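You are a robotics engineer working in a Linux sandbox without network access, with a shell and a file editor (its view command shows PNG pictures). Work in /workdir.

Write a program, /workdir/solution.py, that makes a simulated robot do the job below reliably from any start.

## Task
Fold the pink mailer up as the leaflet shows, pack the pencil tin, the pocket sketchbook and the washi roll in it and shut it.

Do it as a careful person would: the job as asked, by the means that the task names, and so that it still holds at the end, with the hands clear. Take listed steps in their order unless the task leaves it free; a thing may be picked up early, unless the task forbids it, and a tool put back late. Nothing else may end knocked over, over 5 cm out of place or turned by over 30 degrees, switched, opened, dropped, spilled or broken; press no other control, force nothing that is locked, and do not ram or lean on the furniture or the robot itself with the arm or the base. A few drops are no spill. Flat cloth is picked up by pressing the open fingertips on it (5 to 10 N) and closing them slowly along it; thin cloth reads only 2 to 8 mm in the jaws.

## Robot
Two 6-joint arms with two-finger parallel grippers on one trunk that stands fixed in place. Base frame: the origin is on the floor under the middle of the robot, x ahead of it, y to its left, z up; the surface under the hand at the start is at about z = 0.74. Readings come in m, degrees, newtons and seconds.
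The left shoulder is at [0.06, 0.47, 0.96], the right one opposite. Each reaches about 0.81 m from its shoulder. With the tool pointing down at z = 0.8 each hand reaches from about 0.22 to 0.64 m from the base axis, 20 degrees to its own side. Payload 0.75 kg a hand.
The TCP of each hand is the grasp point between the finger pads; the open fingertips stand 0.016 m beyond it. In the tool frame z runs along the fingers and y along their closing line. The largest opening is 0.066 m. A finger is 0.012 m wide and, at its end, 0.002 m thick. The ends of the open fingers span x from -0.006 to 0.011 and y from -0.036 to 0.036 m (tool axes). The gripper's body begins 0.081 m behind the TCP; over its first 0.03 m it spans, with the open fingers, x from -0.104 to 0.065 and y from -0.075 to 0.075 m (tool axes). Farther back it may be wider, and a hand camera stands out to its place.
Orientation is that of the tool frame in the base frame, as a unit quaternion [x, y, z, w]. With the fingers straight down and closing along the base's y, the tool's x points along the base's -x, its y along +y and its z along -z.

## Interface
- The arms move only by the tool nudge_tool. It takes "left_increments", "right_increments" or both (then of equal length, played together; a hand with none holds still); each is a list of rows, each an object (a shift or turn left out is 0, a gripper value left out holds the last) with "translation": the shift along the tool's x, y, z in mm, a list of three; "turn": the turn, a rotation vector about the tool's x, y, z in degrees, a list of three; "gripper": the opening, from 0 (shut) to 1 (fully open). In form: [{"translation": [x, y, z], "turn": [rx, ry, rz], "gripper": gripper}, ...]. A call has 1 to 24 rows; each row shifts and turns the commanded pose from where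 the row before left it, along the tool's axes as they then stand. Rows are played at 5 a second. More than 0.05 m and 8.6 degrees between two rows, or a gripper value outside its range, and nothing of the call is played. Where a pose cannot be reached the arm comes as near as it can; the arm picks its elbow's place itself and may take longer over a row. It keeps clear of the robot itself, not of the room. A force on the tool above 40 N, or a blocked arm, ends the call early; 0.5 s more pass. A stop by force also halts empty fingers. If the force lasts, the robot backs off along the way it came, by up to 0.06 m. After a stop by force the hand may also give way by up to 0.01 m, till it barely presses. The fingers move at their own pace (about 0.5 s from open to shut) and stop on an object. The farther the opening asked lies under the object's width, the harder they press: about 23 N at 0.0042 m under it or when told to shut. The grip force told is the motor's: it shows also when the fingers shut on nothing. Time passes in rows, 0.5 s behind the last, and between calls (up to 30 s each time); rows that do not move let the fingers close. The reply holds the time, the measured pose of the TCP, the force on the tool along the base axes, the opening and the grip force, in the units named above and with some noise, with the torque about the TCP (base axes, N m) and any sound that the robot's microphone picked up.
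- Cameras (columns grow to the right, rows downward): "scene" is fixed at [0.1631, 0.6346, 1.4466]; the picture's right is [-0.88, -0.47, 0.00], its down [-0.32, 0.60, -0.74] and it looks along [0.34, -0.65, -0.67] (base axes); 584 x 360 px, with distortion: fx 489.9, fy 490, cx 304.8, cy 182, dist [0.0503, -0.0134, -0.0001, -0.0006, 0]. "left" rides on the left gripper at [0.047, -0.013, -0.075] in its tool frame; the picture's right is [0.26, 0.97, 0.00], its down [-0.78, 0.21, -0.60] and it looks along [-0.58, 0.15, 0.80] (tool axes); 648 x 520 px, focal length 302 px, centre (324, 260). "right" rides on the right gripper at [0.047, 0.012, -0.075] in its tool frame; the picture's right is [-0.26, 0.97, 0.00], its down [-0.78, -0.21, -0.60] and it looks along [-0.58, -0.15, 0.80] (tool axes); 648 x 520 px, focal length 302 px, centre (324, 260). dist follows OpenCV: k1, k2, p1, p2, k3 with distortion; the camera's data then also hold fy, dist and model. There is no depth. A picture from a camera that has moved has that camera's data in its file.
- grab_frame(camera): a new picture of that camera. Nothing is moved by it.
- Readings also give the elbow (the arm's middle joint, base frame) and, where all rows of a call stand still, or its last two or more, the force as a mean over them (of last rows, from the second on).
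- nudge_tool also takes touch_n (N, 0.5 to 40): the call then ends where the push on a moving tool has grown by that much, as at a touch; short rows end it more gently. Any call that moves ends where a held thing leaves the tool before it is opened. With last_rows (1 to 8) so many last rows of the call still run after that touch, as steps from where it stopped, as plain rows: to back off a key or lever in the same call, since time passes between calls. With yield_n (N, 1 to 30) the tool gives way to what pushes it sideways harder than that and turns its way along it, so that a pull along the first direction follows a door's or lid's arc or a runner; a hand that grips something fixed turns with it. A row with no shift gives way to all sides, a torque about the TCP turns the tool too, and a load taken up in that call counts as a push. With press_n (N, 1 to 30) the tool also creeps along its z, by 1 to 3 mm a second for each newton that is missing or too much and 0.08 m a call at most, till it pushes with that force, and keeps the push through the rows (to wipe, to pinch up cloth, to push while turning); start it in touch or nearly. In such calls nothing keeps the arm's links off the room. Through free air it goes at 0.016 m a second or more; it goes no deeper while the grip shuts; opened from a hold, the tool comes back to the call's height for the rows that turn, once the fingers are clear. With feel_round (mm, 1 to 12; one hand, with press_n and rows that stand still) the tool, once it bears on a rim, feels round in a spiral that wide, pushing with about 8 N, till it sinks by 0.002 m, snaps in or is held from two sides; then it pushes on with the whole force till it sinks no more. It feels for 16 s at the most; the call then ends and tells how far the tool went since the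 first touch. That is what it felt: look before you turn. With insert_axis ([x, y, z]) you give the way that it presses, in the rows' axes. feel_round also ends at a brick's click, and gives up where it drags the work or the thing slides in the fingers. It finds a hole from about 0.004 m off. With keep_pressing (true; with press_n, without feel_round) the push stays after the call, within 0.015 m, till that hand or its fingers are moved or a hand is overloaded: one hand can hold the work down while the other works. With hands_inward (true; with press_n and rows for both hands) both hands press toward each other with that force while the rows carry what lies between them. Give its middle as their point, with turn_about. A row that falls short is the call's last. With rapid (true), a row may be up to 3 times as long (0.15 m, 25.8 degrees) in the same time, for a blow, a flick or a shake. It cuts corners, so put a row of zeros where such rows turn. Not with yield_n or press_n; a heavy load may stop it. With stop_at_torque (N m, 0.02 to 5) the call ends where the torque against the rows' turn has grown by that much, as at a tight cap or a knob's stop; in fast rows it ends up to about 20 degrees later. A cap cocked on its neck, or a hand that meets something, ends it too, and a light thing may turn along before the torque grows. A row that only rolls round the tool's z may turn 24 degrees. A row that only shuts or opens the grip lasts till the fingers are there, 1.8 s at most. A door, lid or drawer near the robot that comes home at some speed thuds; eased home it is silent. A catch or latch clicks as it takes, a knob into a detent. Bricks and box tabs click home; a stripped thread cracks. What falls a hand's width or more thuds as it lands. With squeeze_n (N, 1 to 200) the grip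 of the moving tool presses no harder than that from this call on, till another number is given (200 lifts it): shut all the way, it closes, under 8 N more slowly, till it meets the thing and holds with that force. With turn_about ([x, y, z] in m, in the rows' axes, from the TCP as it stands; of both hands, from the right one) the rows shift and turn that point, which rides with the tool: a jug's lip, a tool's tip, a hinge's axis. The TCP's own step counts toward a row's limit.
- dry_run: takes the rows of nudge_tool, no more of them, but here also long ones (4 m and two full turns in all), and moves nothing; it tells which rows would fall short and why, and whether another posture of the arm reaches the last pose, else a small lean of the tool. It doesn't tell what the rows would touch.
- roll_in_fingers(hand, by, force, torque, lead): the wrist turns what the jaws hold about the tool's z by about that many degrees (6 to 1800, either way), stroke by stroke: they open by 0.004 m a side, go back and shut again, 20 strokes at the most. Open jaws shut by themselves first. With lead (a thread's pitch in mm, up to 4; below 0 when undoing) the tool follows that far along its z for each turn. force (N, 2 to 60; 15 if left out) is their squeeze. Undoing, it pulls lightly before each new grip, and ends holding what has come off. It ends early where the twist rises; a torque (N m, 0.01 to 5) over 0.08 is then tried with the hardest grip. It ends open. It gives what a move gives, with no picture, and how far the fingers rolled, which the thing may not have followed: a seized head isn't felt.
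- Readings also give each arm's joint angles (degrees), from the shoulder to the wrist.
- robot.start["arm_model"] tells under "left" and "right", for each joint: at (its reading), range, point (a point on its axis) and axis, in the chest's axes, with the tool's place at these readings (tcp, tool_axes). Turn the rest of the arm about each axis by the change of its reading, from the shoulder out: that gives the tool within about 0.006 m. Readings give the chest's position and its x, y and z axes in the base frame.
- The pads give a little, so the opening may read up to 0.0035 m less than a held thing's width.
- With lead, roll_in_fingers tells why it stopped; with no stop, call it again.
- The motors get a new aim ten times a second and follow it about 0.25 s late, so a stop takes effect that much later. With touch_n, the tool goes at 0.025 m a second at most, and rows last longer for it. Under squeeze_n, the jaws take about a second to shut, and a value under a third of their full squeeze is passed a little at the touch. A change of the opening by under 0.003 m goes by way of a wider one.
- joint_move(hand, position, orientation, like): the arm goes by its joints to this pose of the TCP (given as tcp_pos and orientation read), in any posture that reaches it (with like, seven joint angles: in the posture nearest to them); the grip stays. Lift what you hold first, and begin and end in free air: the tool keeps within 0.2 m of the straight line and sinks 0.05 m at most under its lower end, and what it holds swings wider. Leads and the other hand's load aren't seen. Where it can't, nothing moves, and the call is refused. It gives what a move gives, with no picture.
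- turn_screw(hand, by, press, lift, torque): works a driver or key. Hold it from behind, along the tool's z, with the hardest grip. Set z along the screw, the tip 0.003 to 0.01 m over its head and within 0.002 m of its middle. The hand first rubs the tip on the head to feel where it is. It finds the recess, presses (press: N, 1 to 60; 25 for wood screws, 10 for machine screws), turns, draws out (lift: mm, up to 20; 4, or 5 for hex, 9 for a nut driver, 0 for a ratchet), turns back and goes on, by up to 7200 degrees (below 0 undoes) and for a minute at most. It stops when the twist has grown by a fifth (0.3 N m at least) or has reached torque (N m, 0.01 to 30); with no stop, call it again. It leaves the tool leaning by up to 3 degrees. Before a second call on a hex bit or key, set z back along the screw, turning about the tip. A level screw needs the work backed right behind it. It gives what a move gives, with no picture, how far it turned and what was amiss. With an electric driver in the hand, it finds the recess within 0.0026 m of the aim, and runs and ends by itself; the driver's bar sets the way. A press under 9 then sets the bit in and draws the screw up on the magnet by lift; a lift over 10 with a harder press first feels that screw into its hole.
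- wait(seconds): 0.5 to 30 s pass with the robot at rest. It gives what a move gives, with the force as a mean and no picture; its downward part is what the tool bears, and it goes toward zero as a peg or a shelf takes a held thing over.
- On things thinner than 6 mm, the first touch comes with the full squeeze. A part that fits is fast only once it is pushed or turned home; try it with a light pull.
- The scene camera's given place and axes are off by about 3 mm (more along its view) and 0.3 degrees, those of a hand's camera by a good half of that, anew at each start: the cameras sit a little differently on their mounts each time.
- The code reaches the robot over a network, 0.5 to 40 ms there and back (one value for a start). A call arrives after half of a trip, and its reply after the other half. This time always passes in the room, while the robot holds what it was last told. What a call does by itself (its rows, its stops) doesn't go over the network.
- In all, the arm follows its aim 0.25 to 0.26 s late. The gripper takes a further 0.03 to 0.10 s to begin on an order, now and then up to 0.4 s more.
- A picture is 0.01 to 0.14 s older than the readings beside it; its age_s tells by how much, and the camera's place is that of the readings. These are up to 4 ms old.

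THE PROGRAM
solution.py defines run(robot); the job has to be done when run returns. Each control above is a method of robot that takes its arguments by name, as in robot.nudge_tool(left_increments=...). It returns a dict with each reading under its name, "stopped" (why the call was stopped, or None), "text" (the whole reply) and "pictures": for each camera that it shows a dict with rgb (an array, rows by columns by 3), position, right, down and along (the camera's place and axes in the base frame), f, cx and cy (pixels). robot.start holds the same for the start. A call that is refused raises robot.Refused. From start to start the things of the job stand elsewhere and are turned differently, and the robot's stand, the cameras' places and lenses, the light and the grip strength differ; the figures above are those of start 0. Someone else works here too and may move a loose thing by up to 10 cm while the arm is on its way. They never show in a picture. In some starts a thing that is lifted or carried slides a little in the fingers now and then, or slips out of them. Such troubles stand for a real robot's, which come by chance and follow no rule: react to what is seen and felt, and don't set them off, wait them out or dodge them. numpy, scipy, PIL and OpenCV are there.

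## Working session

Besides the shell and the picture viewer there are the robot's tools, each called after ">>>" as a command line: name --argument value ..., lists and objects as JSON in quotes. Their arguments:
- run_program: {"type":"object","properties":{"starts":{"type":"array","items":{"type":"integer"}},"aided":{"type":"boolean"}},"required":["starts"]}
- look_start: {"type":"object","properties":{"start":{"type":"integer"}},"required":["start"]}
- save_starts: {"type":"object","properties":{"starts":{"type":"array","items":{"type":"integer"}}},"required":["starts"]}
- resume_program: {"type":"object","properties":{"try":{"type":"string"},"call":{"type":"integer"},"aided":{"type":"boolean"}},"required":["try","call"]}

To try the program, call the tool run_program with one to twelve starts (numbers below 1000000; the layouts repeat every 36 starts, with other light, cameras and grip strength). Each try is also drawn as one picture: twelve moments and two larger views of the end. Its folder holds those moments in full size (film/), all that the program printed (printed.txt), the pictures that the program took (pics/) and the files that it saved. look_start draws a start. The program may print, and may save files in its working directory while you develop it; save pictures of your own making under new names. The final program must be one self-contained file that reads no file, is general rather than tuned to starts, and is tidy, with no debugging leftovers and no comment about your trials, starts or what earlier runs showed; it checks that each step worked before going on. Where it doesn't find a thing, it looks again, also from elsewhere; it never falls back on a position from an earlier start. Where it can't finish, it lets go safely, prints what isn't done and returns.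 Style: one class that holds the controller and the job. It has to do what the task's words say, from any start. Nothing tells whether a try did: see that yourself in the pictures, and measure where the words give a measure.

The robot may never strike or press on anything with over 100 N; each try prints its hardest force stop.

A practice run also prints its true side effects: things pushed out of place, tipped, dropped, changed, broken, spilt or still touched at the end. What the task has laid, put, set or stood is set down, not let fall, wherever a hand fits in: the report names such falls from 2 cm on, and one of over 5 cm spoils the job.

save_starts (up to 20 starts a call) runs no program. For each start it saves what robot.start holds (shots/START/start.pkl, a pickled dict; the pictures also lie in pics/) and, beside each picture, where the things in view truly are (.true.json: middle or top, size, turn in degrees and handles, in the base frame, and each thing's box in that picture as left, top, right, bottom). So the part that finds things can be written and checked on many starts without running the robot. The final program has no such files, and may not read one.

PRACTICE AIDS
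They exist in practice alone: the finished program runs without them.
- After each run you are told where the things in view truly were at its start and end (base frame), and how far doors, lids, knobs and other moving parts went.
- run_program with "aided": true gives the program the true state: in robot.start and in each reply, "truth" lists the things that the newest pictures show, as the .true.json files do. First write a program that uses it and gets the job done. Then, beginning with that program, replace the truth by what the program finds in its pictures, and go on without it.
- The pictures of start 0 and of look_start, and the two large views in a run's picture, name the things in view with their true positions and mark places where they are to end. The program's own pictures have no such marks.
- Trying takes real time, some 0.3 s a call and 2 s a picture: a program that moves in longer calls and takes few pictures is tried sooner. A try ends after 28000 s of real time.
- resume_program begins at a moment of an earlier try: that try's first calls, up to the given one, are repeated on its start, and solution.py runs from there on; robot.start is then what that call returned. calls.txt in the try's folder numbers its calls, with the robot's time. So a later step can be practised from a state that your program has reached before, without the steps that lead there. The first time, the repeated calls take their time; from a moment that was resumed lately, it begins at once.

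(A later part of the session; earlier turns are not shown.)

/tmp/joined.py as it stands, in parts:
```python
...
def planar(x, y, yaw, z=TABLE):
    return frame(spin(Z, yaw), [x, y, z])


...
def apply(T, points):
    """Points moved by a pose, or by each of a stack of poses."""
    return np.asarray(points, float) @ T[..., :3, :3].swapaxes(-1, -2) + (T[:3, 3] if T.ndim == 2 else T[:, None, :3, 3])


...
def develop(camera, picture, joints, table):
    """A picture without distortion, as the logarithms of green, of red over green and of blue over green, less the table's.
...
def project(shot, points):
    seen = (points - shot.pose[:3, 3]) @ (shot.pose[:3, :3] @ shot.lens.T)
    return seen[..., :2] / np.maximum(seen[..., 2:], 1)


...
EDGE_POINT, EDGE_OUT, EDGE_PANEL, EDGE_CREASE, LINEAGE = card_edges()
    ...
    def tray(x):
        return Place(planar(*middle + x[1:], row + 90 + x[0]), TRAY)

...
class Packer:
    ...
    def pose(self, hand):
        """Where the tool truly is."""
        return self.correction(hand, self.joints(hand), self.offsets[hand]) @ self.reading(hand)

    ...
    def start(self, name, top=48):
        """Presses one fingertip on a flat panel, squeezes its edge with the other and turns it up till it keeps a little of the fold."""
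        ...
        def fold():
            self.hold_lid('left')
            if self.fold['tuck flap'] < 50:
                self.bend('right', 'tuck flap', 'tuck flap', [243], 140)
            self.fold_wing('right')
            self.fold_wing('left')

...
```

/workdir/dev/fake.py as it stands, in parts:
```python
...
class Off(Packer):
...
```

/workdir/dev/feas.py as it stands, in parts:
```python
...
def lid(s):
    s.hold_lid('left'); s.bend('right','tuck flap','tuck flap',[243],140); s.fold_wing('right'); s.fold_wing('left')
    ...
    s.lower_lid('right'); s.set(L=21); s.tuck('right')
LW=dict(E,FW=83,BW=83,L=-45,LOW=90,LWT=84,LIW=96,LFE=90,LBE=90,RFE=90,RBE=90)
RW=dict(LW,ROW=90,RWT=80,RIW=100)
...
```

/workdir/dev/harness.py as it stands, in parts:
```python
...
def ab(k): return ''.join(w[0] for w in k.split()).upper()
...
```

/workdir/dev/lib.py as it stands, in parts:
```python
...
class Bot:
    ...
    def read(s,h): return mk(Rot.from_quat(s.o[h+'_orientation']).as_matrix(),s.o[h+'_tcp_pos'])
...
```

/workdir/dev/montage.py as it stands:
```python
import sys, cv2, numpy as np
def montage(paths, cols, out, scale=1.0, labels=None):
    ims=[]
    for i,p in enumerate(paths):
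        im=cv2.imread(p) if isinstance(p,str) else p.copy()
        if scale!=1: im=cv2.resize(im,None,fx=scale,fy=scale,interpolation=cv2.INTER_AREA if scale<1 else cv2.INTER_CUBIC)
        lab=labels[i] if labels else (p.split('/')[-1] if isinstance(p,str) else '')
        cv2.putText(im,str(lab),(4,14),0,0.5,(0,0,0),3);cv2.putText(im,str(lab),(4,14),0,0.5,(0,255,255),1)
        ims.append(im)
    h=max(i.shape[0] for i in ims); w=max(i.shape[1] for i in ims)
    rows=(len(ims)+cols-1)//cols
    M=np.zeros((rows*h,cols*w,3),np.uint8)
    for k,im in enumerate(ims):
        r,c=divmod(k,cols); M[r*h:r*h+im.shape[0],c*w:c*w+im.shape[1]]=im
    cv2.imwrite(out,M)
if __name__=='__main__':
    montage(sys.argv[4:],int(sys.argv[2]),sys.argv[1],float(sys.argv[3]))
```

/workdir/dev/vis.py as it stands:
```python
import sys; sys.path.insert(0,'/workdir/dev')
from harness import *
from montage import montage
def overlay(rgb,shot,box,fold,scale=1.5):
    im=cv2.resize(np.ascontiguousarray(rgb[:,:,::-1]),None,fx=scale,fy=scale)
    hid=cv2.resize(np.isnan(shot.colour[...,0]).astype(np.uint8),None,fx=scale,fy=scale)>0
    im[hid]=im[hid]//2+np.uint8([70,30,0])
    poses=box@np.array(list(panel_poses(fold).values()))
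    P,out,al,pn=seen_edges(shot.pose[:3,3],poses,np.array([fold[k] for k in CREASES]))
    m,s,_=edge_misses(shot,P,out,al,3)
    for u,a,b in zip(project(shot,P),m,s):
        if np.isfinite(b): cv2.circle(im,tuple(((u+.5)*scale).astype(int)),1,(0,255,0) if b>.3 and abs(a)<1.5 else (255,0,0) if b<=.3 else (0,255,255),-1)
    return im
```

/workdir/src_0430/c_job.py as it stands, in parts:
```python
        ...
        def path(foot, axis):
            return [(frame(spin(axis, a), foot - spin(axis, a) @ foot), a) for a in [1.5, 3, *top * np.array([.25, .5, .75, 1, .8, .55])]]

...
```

```bash
cd /workdir; ls shots/1/pics; python - <<'E'
import json,glob,sys
sys.path.insert(0,'dev')
from harness import *
print(open('shots/1/pics/000_scene.true.json').read()[:200])
for n in range(36):
    t={}
    for f in glob.glob(f'shots/{n}/pics/*.true.json'):
        d=json.load(open(f)); d=d['things'] if isinstance(d,dict) and 'things' in d else d
        for x in d: t[x['name']]=x
    l=[v for k,v in t.items() if 'leaf' in k]; m=t['pink mailer']; tr=[v for k,v in t.items() if 'tray' in k]
    box=planar(m['centre'][0]*1000,m['centre'][1]*1000,m['yaw'])
    if n==1: print(l)
    print(n,np.array(m['centre'][:2])*1000,round(m['yaw']),'rear',round(apply(box,EDGE_POINT)[:,0].max()+10),'leaf',[(np.array(x.get('centre',x.get('top')))*1000,x.get('yaw')) for x in l],'tray',[(np.array(x['centre'][:2])*1000,round(x['yaw'])) for x in tr])
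E
```

```text
000_left.json
000_left.png
000_left.true.json
000_right.json
000_right.png
000_right.true.json
000_scene.json
000_scene.png
000_scene.true.json
{"time_s": 0.0, "things": [{"name": "pink mailer", "centre": [0.33, -0.15, 0.741], "size": [0.166, 0.103, 0.003], "yaw": 0.0, "tilt": 0, "foot_top_z": [0.74, 0.743], "box": [200, 207, 314, 281]}, {"na
0 [427. -77.] 24 rear 649 leaf [] tray []
[]
1 [ 330. -150.] 0 rear 554 leaf [] tray []
2 [ 369. -168.] -103 rear 653 leaf [] tray []
3 [ 305. -163.] -70 rear 586 leaf [] tray []
4 [ 360. -175.] -110 rear 641 leaf [] tray []
5 [380. -73.] -27 rear 599 leaf [] tray []
6 [ 388. -164.] -89 rear 669 leaf [] tray []
7 [356. -80.] -108 rear 638 leaf [] tray []
8 [ 281. -206.] -77 rear 565 leaf [] tray []
9 [ 312. -127.] -60 rear 582 leaf [] tray []
10 [ 341. -171.] -69 rear 621 leaf [] tray []
11 [ 365. -278.] -105 rear 649 leaf [] tray []
12 [ 282. -120.] -103 rear 566 leaf [] tray []
13 [ 396. -133.] -8 rear 624 leaf [] tray []
14 [250.  24.] -96 rear 534 leaf [] tray []
15 [ 382. -197.] -13 rear 610 leaf [] tray []
16 [319. -87.] -69 rear 599 leaf [] tray []
17 [ 393. -242.] -23 rear 616 leaf [(array([ 717., -287.,  873.]), -91.0)] tray []
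18 [346. -83.] -115 rear 622 leaf [] tray []
19 [ 334. -223.] -118 rear 606 leaf [] tray []
20 [368. -80.] -75 rear 652 leaf [] tray []
21 [ 365. -230.] -89 rear 646 leaf [] tray []
22 [ 297. -231.] -93 rear 579 leaf [] tray []
23 [336. -58.] -105 rear 620 leaf [] tray []
24 [ 364. -157.] -98 rear 648 leaf [] tray []
25 [337. -49.] -84 rear 621 leaf [] tray []
26 [ 430. -200.] 0 rear 654 leaf [] tray []
27 [ 386. -171.] -79 rear 670 leaf [] tray []
28 [377.  11.] -45 rear 617 leaf [] tray []
29 [366. -65.] -102 rear 650 leaf [] tray []
30 [ 401. -107.] -120 rear 671 leaf [] tray []
31 [286. -97.] -115 rear 562 leaf [] tray []
32 [ 318. -171.] -95 rear 601 leaf [] tray []
33 [ 419. -182.] -94 rear 702 leaf [] tray []
34 [ 287. -213.] -117 rear 561 leaf [(array([ 688., -222.,  873.]), -102.0)] tray []
35 [303. -90.] -113 rear 581 leaf [] tray []
```

```bash
cd /workdir; cat src/a_vision.py
```

```text
# ---------------------------------------------------------------- pictures

Shot = namedtuple('Shot', 'camera joints pose lens colour')
PINK = np.array([0, 1, .7], np.float32)
CAMERAS = ('scene', *HANDS)
GRID = corners(np.arange(-100, 900, 4), np.arange(-700, 700, 4), [TABLE]).reshape(250, 350, 3)


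def develop(camera, picture, joints, table):
    """A picture without distortion, as the logarithms of green, of red over green and of blue over green, less the table's.

    What the black arms hide is not a number.
    """
    lens = np.array([[picture['f'], 0, picture['cx'] - .5], [0, picture.get('fy', picture['f']), picture['cy'] - .5], [0, 0, 1]])
    rgb = cv2.undistort(picture['rgb'], lens, np.array(picture['dist'])) if 'dist' in picture else picture['rgb']
    red, green, blue = np.log(rgb.astype(np.float32) + 8).transpose(2, 0, 1)
    overexposed = np.clip((rgb[..., 0] - np.float32(243)) / 8, 0, 1)
    red += overexposed * np.clip(4 * (np.minimum(red, blue) - green) - .05, 0, .17)
    colour = np.dstack([green, red - green, blue - green]) - np.float32(table)
    smooth, size = cv2.blur(colour, (3, 3)), 5 if camera == 'scene' else 11
    light, redder, bluer = smooth.transpose(2, 0, 1)
    black = np.uint8((light < -1.05) & (np.abs(redder) < .2) & (bluer < .3) | (light + np.maximum(redder, bluer).clip(0) < -1.7))
    black = cv2.morphologyEx(cv2.morphologyEx(black, cv2.MORPH_OPEN, np.ones((size, size))), cv2.MORPH_CLOSE, np.ones((15, 15)))
    colour[cv2.dilate(black, np.ones((5, 5))) > 0] = np.nan
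    pose = frame(np.array([picture[axis] for axis in ('right', 'down', 'along')]).T, np.array(picture['position']) * 1000)
    return Shot(camera, joints, pose, lens, colour)


def project(shot, points):
    seen = (points - shot.pose[:3, 3]) @ (shot.pose[:3, :3] @ shot.lens.T)
    return seen[..., :2] / np.maximum(seen[..., 2:], 1)


def sample(image, pixels):
    return cv2.remap(image, np.float32(pixels), None, cv2.INTER_LINEAR, borderValue=(np.nan,) * 4)


def vote(measure, middle, width):
    """1 well over the middle, -1 well under it and 0 where nothing is seen."""
    return np.nan_to_num(np.clip((measure - middle) / width, -1, 1))


def pinkness(colour):
    return vote(colour @ PINK, .19, .08)


def find_blank(shots):
    """The pose at which the flat blank best covers the pink seen on the table, and the share of it that was seen."""
    votes = np.clip(sum(pinkness(sample(shot.colour, project(shot, GRID))) for shot in shots), -1, 1)
    best = -np.inf, None
    for yaw in range(-180, 180, 4):
        mask = np.zeros((151, 151), np.float32)
        for panel in PANELS.values():
            cv2.fillConvexPoly(mask, np.int32(panel.outline @ spin(Z, yaw)[1::-1, :2].T * 4 + 75 * 16), 1, shift=4)
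        scores = cv2.filter2D(votes, -1, 2 * mask - cv2.dilate(mask, np.ones((9, 9))), borderType=cv2.BORDER_CONSTANT)
        x, y, _ = GRID.reshape(-1, 3)[scores.argmax()]
        best = max(best, (scores.max() / mask.sum(), planar(x, y, yaw)), key=lambda pair: pair[0])
    return best


def covered(shot, votes, polygons):
    """The sum of the votes, in a picture of half the size, that convex polygons cover."""
    mask = np.zeros(votes.shape, np.uint8)
    pixels = np.int32(np.clip(project(shot, np.concatenate(polygons)) * 8 - 4, -1e5, 1e5))
    for end, polygon in zip(itertools.accumulate(map(len, polygons)), polygons):
        cv2.fillConvexPoly(mask, cv2.convexHull(pixels[end - len(polygon):end]), 1, shift=4)
    return cv2.mean(votes, mask)[0] * cv2.countNonZero(mask)


def halved(votes):
    return cv2.resize(votes, None, fx=.5, fy=.5, interpolation=cv2.INTER_AREA)


def search(score, start, spreads):
    """Climbs a score along one parameter after the other, at first in wide steps; it costs to leave the start."""
    x, best = np.array(start, float), score(np.array(start, float))
    for steps in (-2, -1.5, -1, -.5, .5, 1, 1.5, 2), (-1, -.5, -.25, .25, .5, 1), (-.25, -.1, .1, .25), (-.1, .1):
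        for i in np.flatnonzero(spreads):
            trials = x + np.outer(steps, np.eye(len(x))[i] * spreads[i])
            scores = [score(trial) - (((trial - start) / (spreads + 1e-9)) ** 2).sum() for trial in trials]
            if max(scores) > best:
                x, best = trials[np.argmax(scores)], max(scores)
    return x


def card_edges():
    """Points along the panels' outlines: the point, the way out, the panel's number, and that of the crease there or 0."""
    names, edges = list(PANELS), []
    for number, (name, panel) in enumerate(PANELS.items()):
        joined = [(k, ConvexHull(other.outline).equations) for k, (key, other) in enumerate(PANELS.items())
                  if other.parent == name or key == panel.parent]
        for a, b in zip(panel.outline, np.roll(panel.outline, -1, 0)):
            out = unit((a - b)[::-1] * [1, -1])
            out *= np.sign(out @ (a - panel.outline.mean(0)))
            for point in np.linspace(a, b, int(norm(a - b) / 5) + 2)[1:-1]:
                crease = [max(k, number) for k, sides in joined if (sides @ [*(point + out * .2), 1]).max() < 0]
                edges.append((*point, CARD / 2, *out, 0, number, max(crease, default=0)))
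    edges = np.array(edges)
    lineage = np.eye(len(names))
    for number, name in enumerate(CREASES, 1):
        lineage[number] += lineage[names.index(PANELS[name].parent)]
    return edges[:, :3], edges[:, 3:6], edges[:, 6].astype(int), edges[:, 7].astype(int), lineage[:, 1:]


EDGE_POINT, EDGE_OUT, EDGE_PANEL, EDGE_CREASE, LINEAGE = card_edges()
SIDES = [ConvexHull(panel.outline).equations for panel in PANELS.values()]


def seen_edges(eye, poses, angles):
    """The edge points of the panels' faces that an eye sees, with their ways out and along, and their panels' numbers."""
    eyes = apply(inv(poses), eye[None])[:, 0]
    facing = np.sign(eyes[EDGE_PANEL, 2] - CARD / 2)
    bend = np.r_[90, angles][EDGE_CREASE] * facing * (EDGE_CREASE > 0)
    inset = CARD / 2 * np.tan(np.radians(np.clip(bend, 0, 130) / 2))
    local = EDGE_POINT + np.outer(facing * CARD / 2, Z) - EDGE_OUT * inset[:, None]
    R = poses[EDGE_PANEL, :3, :3]
    points, out, along = [np.einsum('nij,nj->ni', R, v) for v in (local, EDGE_OUT, np.cross(Z, EDGE_OUT))]
    points += poses[EDGE_PANEL, :3, 3]
    ray = eyes[EDGE_PANEL] - local
    seen = ((EDGE_CREASE == 0) | (np.abs(bend) > 30)) & (np.abs(ray[:, 2]) > .12 * norm(ray, axis=1))
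    for number, (there, origin, sides) in enumerate(zip(apply(inv(poses), points - out), eyes, SIDES)):
        share = (CARD / 2 - there[:, 2]) / (origin[2] - there[:, 2])
        crossing = there[:, :2] + (origin[:2] - there[:, :2]) * share[:, None]
        seen &= (EDGE_PANEL == number) | (share < 0) | (share > 1) | ((crossing @ sides[:, :2].T + sides[:, 2]).max(1) > 2)
    return points[seen], out[seen], along[seen], EDGE_PANEL[seen]


def edge_misses(shot, points, out, along, reach):
    """For edge points, how many pixels farther out the pink face ends, how sure that is, and pixels gained by a shift."""
    pixels = project(shot, points)
    tangent = project(shot, points + along) - pixels
    tangent /= norm(tangent, axis=1, keepdims=True) + 1e-9
    normal = tangent[:, ::-1] * [1, -1]
    normal *= np.sign(((project(shot, points + out) - pixels) * normal).sum(1, keepdims=True))
    steps = np.arange(-reach - 1.5, reach + 2, .5)
    lines = pixels[:, None] + normal[:, None] * steps[:, None]
    profile = sum(sample(shot.colour, lines + tangent[:, None] * side) for side in (-1.5, 0, 1.5)) / 3
    pink, light, steps = profile @ PINK, profile[..., 0], steps[3:-3]
    strength = np.clip(pink[:, :-6] - pink[:, 6:], 0, .45) / .3 + np.minimum(np.abs(light[:, :-6] - light[:, 6:]), .6) / .5
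    strength = np.nan_to_num(strength) * (pink[:, :-6] > .2)
    best = (strength * np.exp(-.7 * (steps / reach) ** 2)).argmax(1)
    peak = strength[np.arange(len(best)), best]
    sharp = np.nan_to_num(np.clip(pink[:, 2:-4] - pink[:, 4:-2], 0, 1) / .3 + np.abs(light[:, 2:-4] - light[:, 4:-2]) / .7) ** 2
    sharp *= np.abs(steps - steps[best, None]) < 1.6
    misses = sharp @ steps / (sharp.sum(1) + 1e-9)
    sure = np.where(np.isfinite(pink).all(1), np.clip(peak * 2 - .5, 0, 1), np.nan)
    gain = ((project(shot, points[:, None] + np.eye(3)) - pixels[:, None]) * normal[:, None]).sum(2)
    return misses, sure, gain


def nudged(T, step):
    """A pose turned about its own origin and shifted, in base axes."""
    return frame(spin(step[:3], 1) @ T[:3, :3], T[:3, 3] + step[3:])


def twists(axes, points):
    """The motion for a degree about each axis through its point."""
    return np.radians(np.c_[axes, np.cross(points, axes)])


def free_twists(T):
    return np.r_[twists(np.eye(3), T[:3, 3]), np.eye(6)[3:]]


Fit = namedtuple('Fit', 'box fold shots information found')
HINGES = np.array([PANELS[name].hinge for name in CREASES]), np.cross([PANELS[name].out for name in CREASES], Z)


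def fit_edges(shots, box, fold, spreads, reaches):
    """Fits the box's turn and place, the creases and the cameras' poses to the edges in the pictures.

    spreads tells how far each of these may be off. found gives, by panel, the edge points that agree and those in view.
    """
    x, first = np.zeros(len(spreads)), 3 + len(CREASES)
    for reach in *reaches, None:
        here = nudged(box, np.r_[0, 0, x[:3], 0])
        angles = np.array([fold[name] for name in CREASES]) + x[3:first]
        moved = [shot._replace(pose=nudged(shot.pose, step)) for shot, step in zip(shots, x[first:].reshape(-1, 6))]
        if reach is None:
            return Fit(here, dict(zip(CREASES, angles)), moved, information, dict(zip(PANELS, found.T)))
        poses = here @ np.array(list(panel_poses(dict(zip(CREASES, angles))).values()))
        hinges = twists(np.einsum('nij,nj->ni', poses[1:, :3, :3], HINGES[1]), apply(poses[1:], HINGES[0][:, None])[:, 0])
        rows = []
        for number, shot in enumerate(moved):
            points, out, along, panels = seen_edges(shot.pose[:3, 3], poses, angles)
            misses, sure, gain = edge_misses(shot, points, out, along, reach)
            wrench, slopes = np.c_[np.cross(points, gain), gain], np.zeros((len(points), len(x)))
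            slopes[:, :3], slopes[:, 3:first] = wrench @ free_twists(here)[2:5].T, wrench @ hinges.T * LINEAGE[panels]
            slopes[:, first + 6 * number:][:, :6] = -wrench @ free_twists(shot.pose).T
            rows.append([part[np.isfinite(sure)] for part in (slopes, misses, sure, panels)])
        slopes, misses, sure, panels = map(np.concatenate, zip(*rows))
        step, prior = np.zeros(len(x)), np.diag(1 / spreads ** 2)
        for scale in reach, reach / 2.5, reach / 4:
            weights = sure / (1 + ((misses - slopes @ step) / scale) ** 2) ** 2 / max(1.5, reach / 4) ** 2
            information = slopes.T * weights @ slopes
            step = np.linalg.solve(information + prior, slopes.T @ (weights * misses) - prior @ x)
        x += step
        agree = (sure > .3) & (np.abs(misses - slopes @ step) < 1.5)
        found = np.array([np.bincount(panels, counted, len(PANELS)) for counted in (agree, None)])


def fit_outline(shots, box, fold, spreads, far=False):
    """The box's pose and crease angles at which the card best covers the pink in the pictures; with far, it is sought all round."""
    votes = [halved(pinkness(shot.colour)) for shot in shots]
    outlines = [np.c_[panel.outline, np.full(len(panel.outline), CARD / 2)] for panel in PANELS.values()]

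    def state(x):
        return nudged(box, np.r_[0, 0, x[:3], 0]), {name: fold[name] + by for name, by in zip(CREASES, x[3:])}

    def score(x):
        here, angles = state(x)
        polygons = [apply(here @ T, outline) for T, outline in zip(panel_poses(angles).values(), outlines)]
        return sum(covered(shot, own, polygons) for shot, own in zip(shots, votes)) / 15

    starts = corners(range(-84, 85, 14), range(-120, 121, 24), range(-120, 121, 24)) if far else np.zeros((1, 3))
    return state(search(score, max(np.pad(starts, ((0, 0), (0, len(CREASES)))), key=score), spreads))


def find_table_edge(shots, near):
    """The way from the table's front edge to its back, and how far along that way the edge lies."""
    colours = [sample(shot.colour, project(shot, GRID)) for shot in shots]
    votes = sum(vote(-norm(colour * [.1, 1, 1], axis=2), -.11, .03) * (pinkness(colour) < 0) for colour in colours)
    close = norm(GRID - near, axis=2) < 400
    votes, points, best = np.clip(votes, -1, 1)[close], GRID[close] - near, (-np.inf,)
    for angle in range(-60, 61, 2):
        ahead = spin(Z, angle) @ X
        counts = np.histogram(points @ ahead, 60, (-240, 0), weights=votes)[0]
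        steps = np.correlate(counts, np.repeat([-1, 1], 8))
        best = max(best, (steps.max(), angle, near @ ahead - 208 + 4 * steps.argmax()))
    return spin(Z, best[1]) @ X, best[2]


# ---------------------------------------------------------------- the things to pack

Thing = namedtuple('Thing', 'size spot has_colour')  # the jaws close across the first measure; the spot is in the box
THINGS = {'pencil tin': Thing((34, 72, 16), (-36, 4), lambda red, blue: (blue - red > .5) & (blue > .25)),
          'pocket sketchbook': Thing((50, 38, 17), (25, 28), lambda red, blue: (red < -.12) & (blue < .05)),
          'washi roll': Thing((44, 44, 16), (25, -16), lambda red, blue: (red > .24) & (blue < -.45) & (red - blue > .95))}
Place = namedtuple('Place', 'pose size')
TRAY, TRAY_FLOOR = (140, 240, 10), 6


def outline_points(place):
    """Points round the top of a block, or of a disc if it is as long as wide."""
    ring = [(-1, -1, 2), (1, -1, 2), (1, 1, 2), (-1, 1, 2), (-1, -1, 2)]
    if place.size[0] == place.size[1]:
        ring = [spin(Z, a) @ (1, 0, 2) for a in range(0, 361, 30)]
    ring = np.array(ring) * place.size / 2
    return apply(place.pose, np.concatenate([np.linspace(a, b, int(norm(a - b) / 8) + 2) for a, b in zip(ring, ring[1:])]))


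def beyond(place, points):
    """How far points lie outside a block, seen from above."""
    return (np.abs((points - place.pose[:3, 3]) @ place.pose[:3, :2]) - np.array(place.size[:2]) / 2).max(-1)


def on_level(shot, pixels, z):
    rays = np.c_[pixels, np.ones(len(pixels))] @ inv(shot.lens).T @ shot.pose[:3, :3].T
    return shot.pose[:3, 3] + rays * (z - shot.pose[2, 3]) / np.minimum(rays[:, 2:], -.1)


def find_thing(shot, name, floor):
    """The patch of a thing's colour that is most like one of its faces: the misfit, and the thing's place."""
    light, red, blue = cv2.blur(np.nan_to_num(shot.colour), (3, 3)).transpose(2, 0, 1)
    (a, b, c), _, has_colour = THINGS[name]
    mask, best = has_colour(red, blue), (np.inf, None)
    count, labels, stats, _ = cv2.connectedComponentsWithStats(cv2.morphologyEx(np.uint8(mask), cv2.MORPH_CLOSE, np.ones((9, 9))))
    for label in 1 + np.flatnonzero(stats[1:, 4] > 30):
        patch = mask & (labels == label)
        pixels = np.argwhere(patch & (light > np.percentile(light[patch], 60) - .4))[:, ::-1]
        level = floor(on_level(shot, pixels, TABLE + c).mean(0))
        for size, unlikely in ((a, b, c), 0), ((c, b, a), 4), ((c, a, b), 6):
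            middle, sides, yaw = cv2.minAreaRect(np.float32(on_level(shot, pixels, level + size[2])[:, :2]))
            for turn, seen in (0, sides), (90, sides[::-1]):
                misfit = np.abs(np.subtract(seen, size[:2])).sum() + unlikely
                if misfit < best[0] and norm(np.subtract(middle, (400, 0))) < 600:
                    best = misfit, Place(planar(*middle, yaw + turn, level), size)
    return best


def find_tray(shots, points):
    """The wooden tray along which these points lie."""
    middle = points.mean(0)
    row = heading(np.linalg.svd(points - middle)[2][0])
    votes = [halved(vote(shot.colour @ np.float32([0, 1, -1]), .2, .06) * (pinkness(shot.colour) < 0) - (pinkness(shot.colour) > 0))
             for shot in shots]

    def tray(x):
        return Place(planar(*middle + x[1:], row + 90 + x[0]), TRAY)

    def score(x):
        return sum(covered(shot, own, [outline_points(tray(x))]) for shot, own in zip(shots, votes)) / 15

    return tray(search(score, np.zeros(3), np.array([3, 4, 4])))
```

```bash
cd /workdir/dev; cat > t90.py <<'E'
from vis import *
import json
ims=[];ns=eval(sys.argv[1])
for n in ns:
    st=pickle.load(open(f'/workdir/shots/{n}/start.pkl','rb')); pic=st['pictures']['scene']
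    t={x['name']:x for x in json.load(open(f'/workdir/shots/{n}/pics/000_scene.true.json'))['things']}; m=t['pink mailer']
    box=planar(m['centre'][0]*1000,m['centre'][1]*1000,m['yaw'])
    shot=develop('scene',pic,None,np.zeros(3)); rear=apply(box,EDGE_POINT)[:,0].max()+10
    im=np.ascontiguousarray(cv2.undistort(pic['rgb'],shot.lens,np.array(pic['dist']))[:,:,::-1])
    for d,c in (0,(0,0,255)),(30,(0,160,0)),(60,(255,0,0)):
        p=project(shot,np.array([[rear+d,y,TABLE] for y in (-500,300)])).astype(int); cv2.line(im,tuple(p[0]),tuple(p[1]),c,1)
    ims.append(im[30:330,130:530])
montage(ims,6,'/workdir/view/a.png',.8,[str(n) for n in ns])
E
python t90.py "range(36)"
```

```text
(no output)
```

View /workdir/view/a.png

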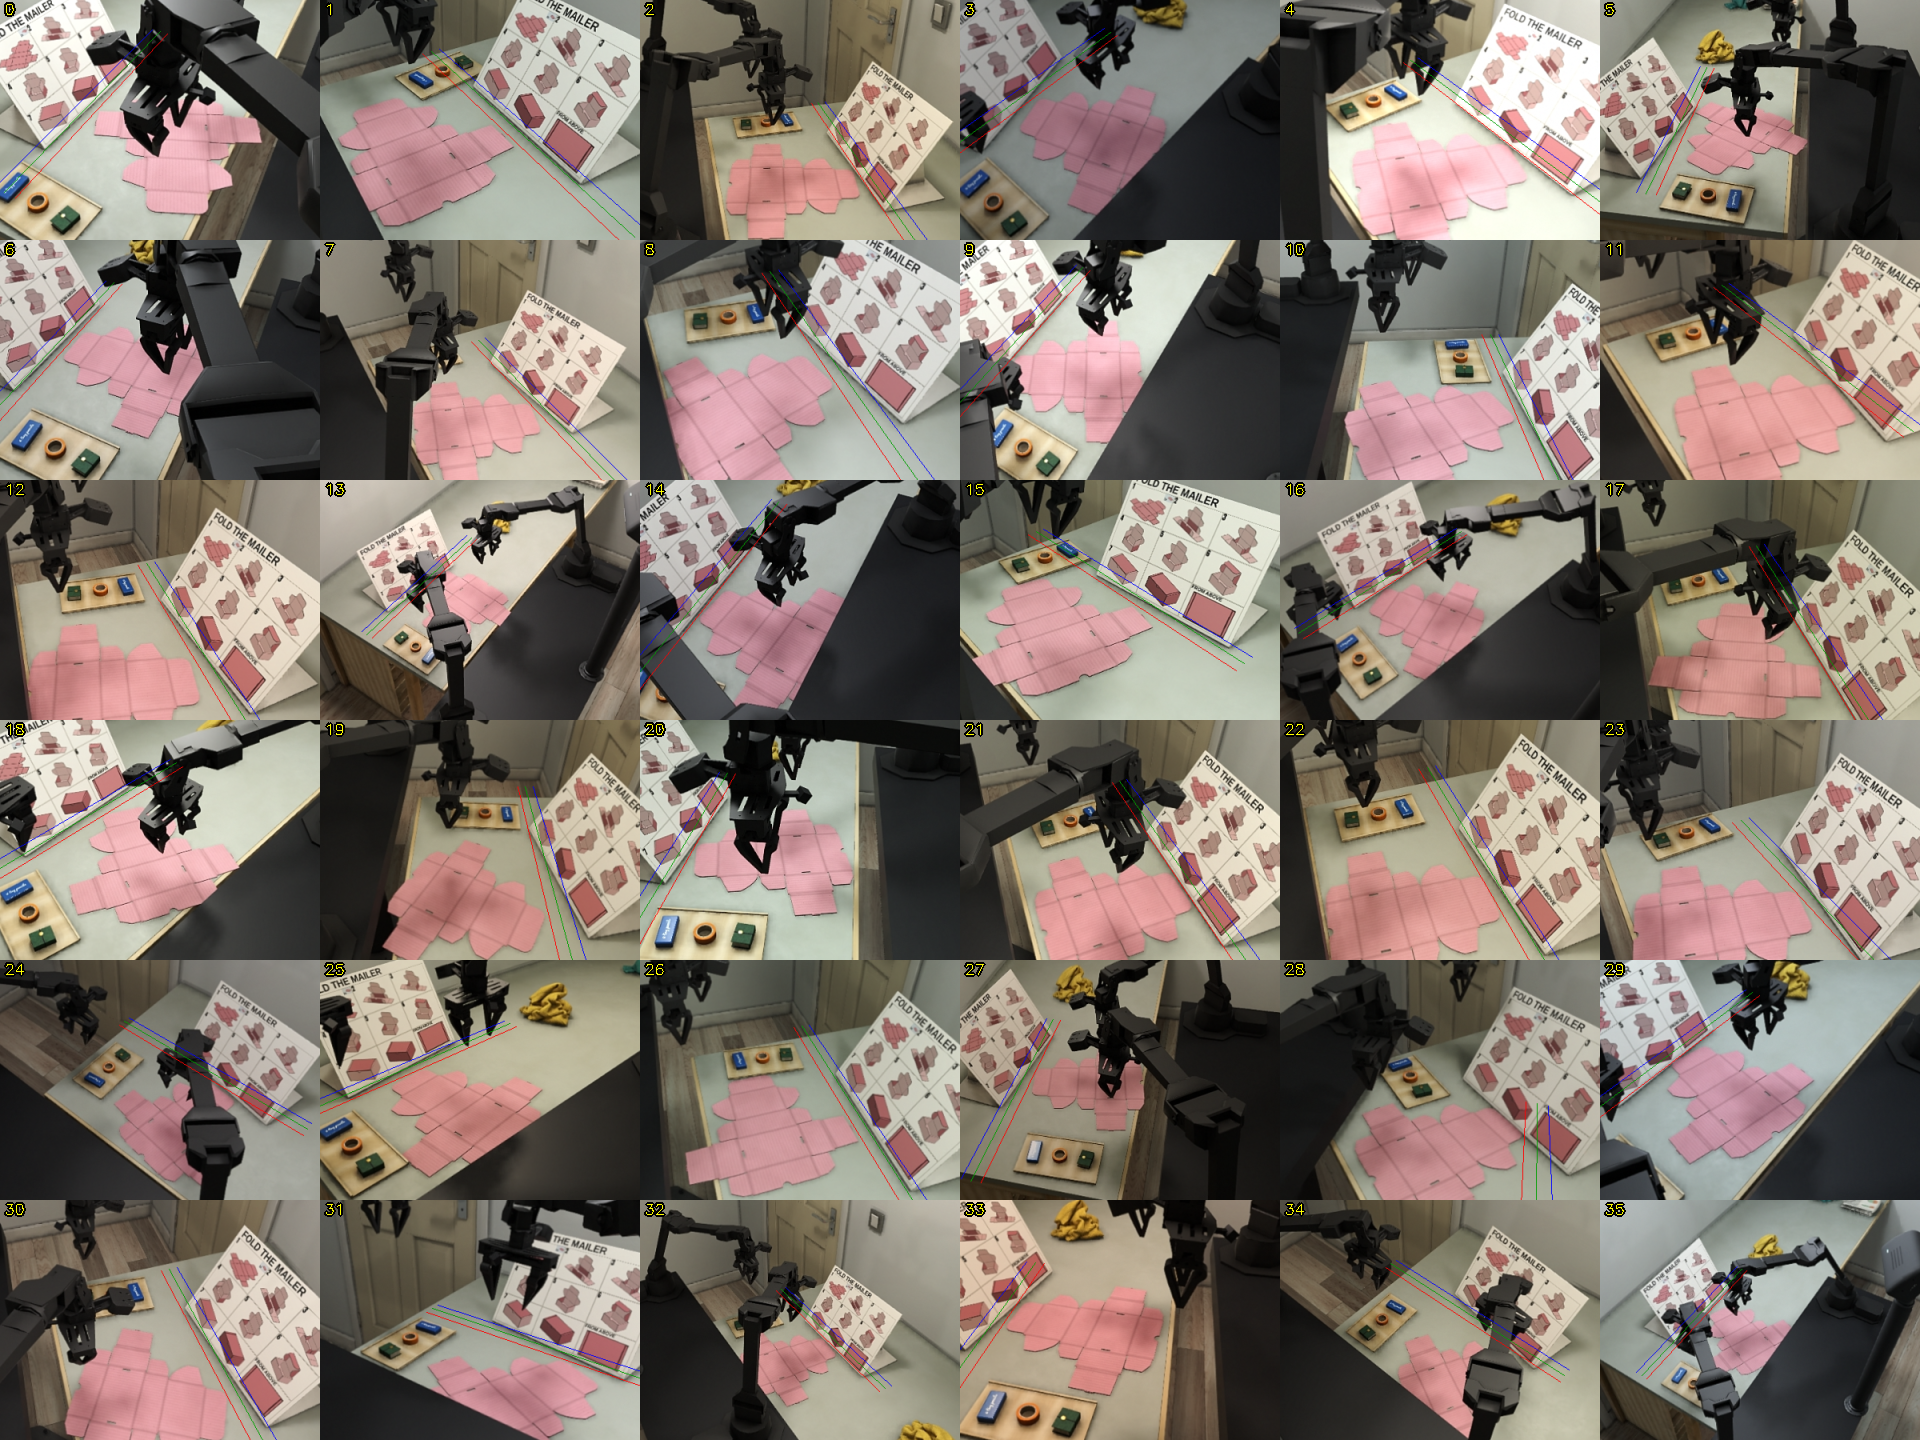

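```bash
cd /workdir/dev; cat > t91.py <<'E'
from fake import *
import feas
st=pickle.load(open(f'/workdir/runs/{sys.argv[1]}/state{sys.argv[2]}.pkl','rb'))
class G(feas.F):
    explain=Off.explain
s=G(st['box']); s.rooms=[]
for k in 'fold','ahead','front','rear','tray','places','latched','packed': setattr(s,k,st[k])
print({ab(k):round(v) for k,v in s.fold.items()},s.box[:2,3],s.rear,s.ahead,s.tray.pose[:2,3])
try: feas.lid(s)
except Halt as e: print(e)
print(s.rooms)
E
python t91.py 120_start22 545; python feas.py lid,close "[(x,y,-90,584) for x in (300,320,340,360) for y in (-110,-85,-57,-30,0)]"
```

```text
{'FW': 83, 'BW': 82, 'L': -49, 'TF': 0, 'LFE': 90, 'LBE': 90, 'LLW': 0, 'LOW': 89, 'LWT': 85, 'LIW': 94, 'RFE': 90, 'RBE': 90, 'RLW': 16, 'ROW': 90, 'RWT': 86, 'RIW': 94} [341.8 -57.1] 583.9623973425216 [1. 0. 0.] [384.  117.1]
    -10:reach1 2:reach1 0:reach1 11:reach1 14:reach1 16:reach1 18:reach1 19:reach1 18:reach1 17:reach1 13:FTF 6:FTF -3:FTF 5:FTF 11:FTF 13:FTF 21:reach1 22:reach1 [-91. -34. -22.] [-91. -34. -22.] [-0.4  0.8  0.5]
the right lid wing is out of reach
[np.float64(5.928924560546875), np.float64(7.0679168701171875)]
['lid', 'close'] ['0.2', '0.9']
300 -110 -90 584 : 10,10,-2,-2 | 2,-6
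300 -85 -90 584 : 10,7,-2,-2 | 2,-6
300 -57 -90 584 : 10,7,-2,-2 | 2,-5
300 -30 -90 584 : 10,7,-2,-2 | 2,-5
300 0 -90 584 : 10,7,-2,-2 | 3,-5
320 -110 -90 584 : 10,7,-2,-2 | 2,-6
320 -85 -90 584 : 10,7,-2,-2 | 2,-6
320 -57 -90 584 : 10,7,-2,-2 | 2,-3
320 -30 -90 584 : 10,7,-2,-2 | 2,-1
320 0 -90 584 : 10,7,-2,-2 | 3,1
340 -110 -90 584 : 8,7,-2,-2 | 2,-6
340 -85 -90 584 : 10,7,-2,-2 | 2,-6
340 -57 -90 584 : 10,7,-2,-2 | 2,-2
340 -30 -90 584 : 10,7,-2,-2 | 2,-1
340 0 -90 584 : 10,7,-2,-2 | 3,2
360 -110 -90 584 : 6,6,-3,-3 | 2,-6
360 -85 -90 584 : 8,6,-3,-3 | 2,-6
360 -57 -90 584 : 10,6,-3,-3 | 2,-1
360 -30 -90 584 : 10,6,-3,-3 | 2,-0
360 0 -90 584 : 10,6,-3,-3 | 3,2
```

```bash
cd /workdir/dev; sed -i 's/^LW=dict(E,FW=83,BW=83,L=-45,/LW=dict(E,FW=82,BW=82,L=-51,/' feas.py; python feas.py lid "[(x,y,-90,x+d) for x in (270,300,340) for y in (-80,-55,0) for d in (242,260,280,400)]"; python t91.py 120_start22 572
```

```text
['lid'] ['0.2']
270 -80 -90 512 : 6,7X
270 -80 -90 530 : 6,7,-5,-5
270 -80 -90 550 : 6,7,-4,-4
270 -80 -90 670 : 6,7,-4,-4
270 -55 -90 512 : 6,7X
270 -55 -90 530 : 6,7,-5,-5
270 -55 -90 550 : 6,7,-4,-4
270 -55 -90 670 : 6,7,-4,-4
270 0 -90 512 : 6,7X
270 0 -90 530 : 6,7,-5,-5
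270 0 -90 550 : 6,7,-4,-4
270 0 -90 670 : 6,7,-4,-4
300 -80 -90 542 : 6,7X
300 -80 -90 560 : 6,7,-5,-5
300 -80 -90 580 : 6,7,-4,-4
300 -80 -90 700 : 6,8,-4,-4
300 -55 -90 542 : 6,7X
300 -55 -90 560 : 6,7,-5,-5
300 -55 -90 580 : 6,7,-4,-4
300 -55 -90 700 : 6,7,-4,-4
300 0 -90 542 : 6,7X
300 0 -90 560 : 6,7,-5,-5
300 0 -90 580 : 6,7,-4,-4
300 0 -90 700 : 6,7,-4,-4
340 -80 -90 582 : 6,7X
340 -80 -90 600 : 6,7,-5,-5
340 -80 -90 620 : 6,7,-4,-4
340 -80 -90 740 : 6,7,-4,-4
340 -55 -90 582 : 6,7X
340 -55 -90 600 : 6,7,-5,-5
340 -55 -90 620 : 6,7,-4,-4
340 -55 -90 740 : 6,7,-4,-4
340 0 -90 582 : 6,7X
340 0 -90 600 : 6,7,-5,-5
340 0 -90 620 : 6,7,-4,-4
340 0 -90 740 : 6,7,-4,-4
{'FW': 83, 'BW': 82, 'L': -49, 'TF': 74, 'LFE': 90, 'LBE': 90, 'LLW': 0, 'LOW': 89, 'LWT': 86, 'LIW': 94, 'RFE': 90, 'RBE': 90, 'RLW': -3, 'ROW': 90, 'RWT': 86, 'RIW': 94} [341.9 -56.9] 583.9623973425216 [1. 0. 0.] [384.  117.1]
    -11:reach1 1:reach1 -1:reach1 10:reach1 14:reach1 16:reach1 17:reach1 18:reach1 18:reach1 17:reach1 13:FTF 6:FTF -3:FTF 5:FTF 11:FTF 13:FTF 21:reach1 22:reach1 [-91. -34. -22.] [-91. -34. -22.] [-0.4  0.8  0.5]
the right lid wing is out of reach
[np.float64(5.929351806640625), 10.0]
```

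```bash
cd /workdir; for d in runs/120_start*; do grep -a "ask \[ *-\?0\. *-\?0\. *-1[0-9]" $d/out.txt | grep -a " [lr] 1 F" | sed 's/  */ /g; s/\[ /[/g' | awk -v d=${d##*t} '{print d, $0}' | grep -a "tip \[-[789][0-9]\.[0-9]* [-0-9.]* [4-7][0-9]\.[0-9]*\]" | grep -a "gap 0" | sed 's/F .*tip/tip/; s/gap.*//' ; done
```

```text
0 434 . l 1 tip [-80.9 -0.4 66.7] miss [0.1 -0.4 -0.3] 
0 451 . l 1 tip [-90.7 -10.7 46.9] miss [-9.7 -10.7 -20.1] 
0 468 . l 1 tip [-80.6 -1.1 66.3] miss [0.4 -1.1 -1.7] 
0 486 . l 1 tip [-84.3 -2. 64.5] miss [-3.3 -2. -3.5] 
0 508 . l 1 tip [-85.2 -1.9 64.9] miss [-4.2 -1.9 -3. ] 
0 525 . l 1 tip [-82.5 -1.9 66.3] miss [-1.5 -1.9 -1.7] 
0 541 . l 1 tip [-83.5 -0.2 65.6] miss [-2.5 -0.2 -2.3] 
0 580 . l 1 tip [-81.4 -2.1 66.4] miss [-0.4 -2.1 -1.5] 
0 598 . l 1 tip [-82.1 -1. 66.6] miss [-1.1 -1. -1.4] 
13 403 . l 1 tip [-80.5 1.2 66.9] miss [0.5 1.2 -0.1] 
13 421 . l 1 tip [-80. 0.6 66.8] miss [1. 0.6 -0.3] 
13 569 . l 1 tip [-83.4 -1.3 65.6] miss [-1.4 -1.3 -2.5] 
15 422 . l 1 tip [-81.3 -0.8 65.6] miss [-0.3 -0.8 -1.5] 
15 437 . l 1 tip [-81.3 -0.8 64.9] miss [-0.3 -0.8 -2.1] 
19 380 . l 1 tip [-81.9 -0.1 66.7] miss [-0.9 -0.1 -0.3] 
19 398 . l 1 tip [-79.4 1.9 67.8] miss [1.6 1.9 0.8] 
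19 553 . l 1 tip [-83.4 0.7 66.6] miss [-1.4 0.7 -1.5] 
20 411 . l 1 tip [-80.6 -0.1 66.5] miss [0.4 -0.1 -0.5] 
20 428 . l 1 tip [-83.9 -0.4 65.8] miss [-2.9 -0.4 -1.2] 
20 622 . l 1 tip [-83.5 -1.6 65.9] miss [-1.5 -1.6 -2.4] 
22 416 . l 1 tip [-82.8 -0.6 65.3] miss [-1.8 -0.6 -1.7] 
22 432 . l 1 tip [-81.5 1.1 66.2] miss [-0.5 1.1 -0.8] 
3 458 . l 1 tip [-82.4 -1.5 64.7] miss [-1.4 -1.5 -2.3] 
3 474 . l 1 tip [-80.1 0.1 65.7] miss [0.9 0.1 -1.3] 
3 666 . l 1 tip [-83.3 0.5 65.1] miss [-1.3 0.5 -2.9] 
4 383 . l 1 tip [-81.7 1.8 66.6] miss [-0.7 1.8 -0.4] 
4 537 . l 1 tip [-84.3 -0.9 65.3] miss [-2.3 -0.9 -2.9] 
5 449 . l 1 tip [-80.6 1.3 66.4] miss [0.4 1.3 -0.6] 
5 610 . l 1 tip [-85.1 -1.4 64.8] miss [-3.1 -1.4 -3.2] 
```

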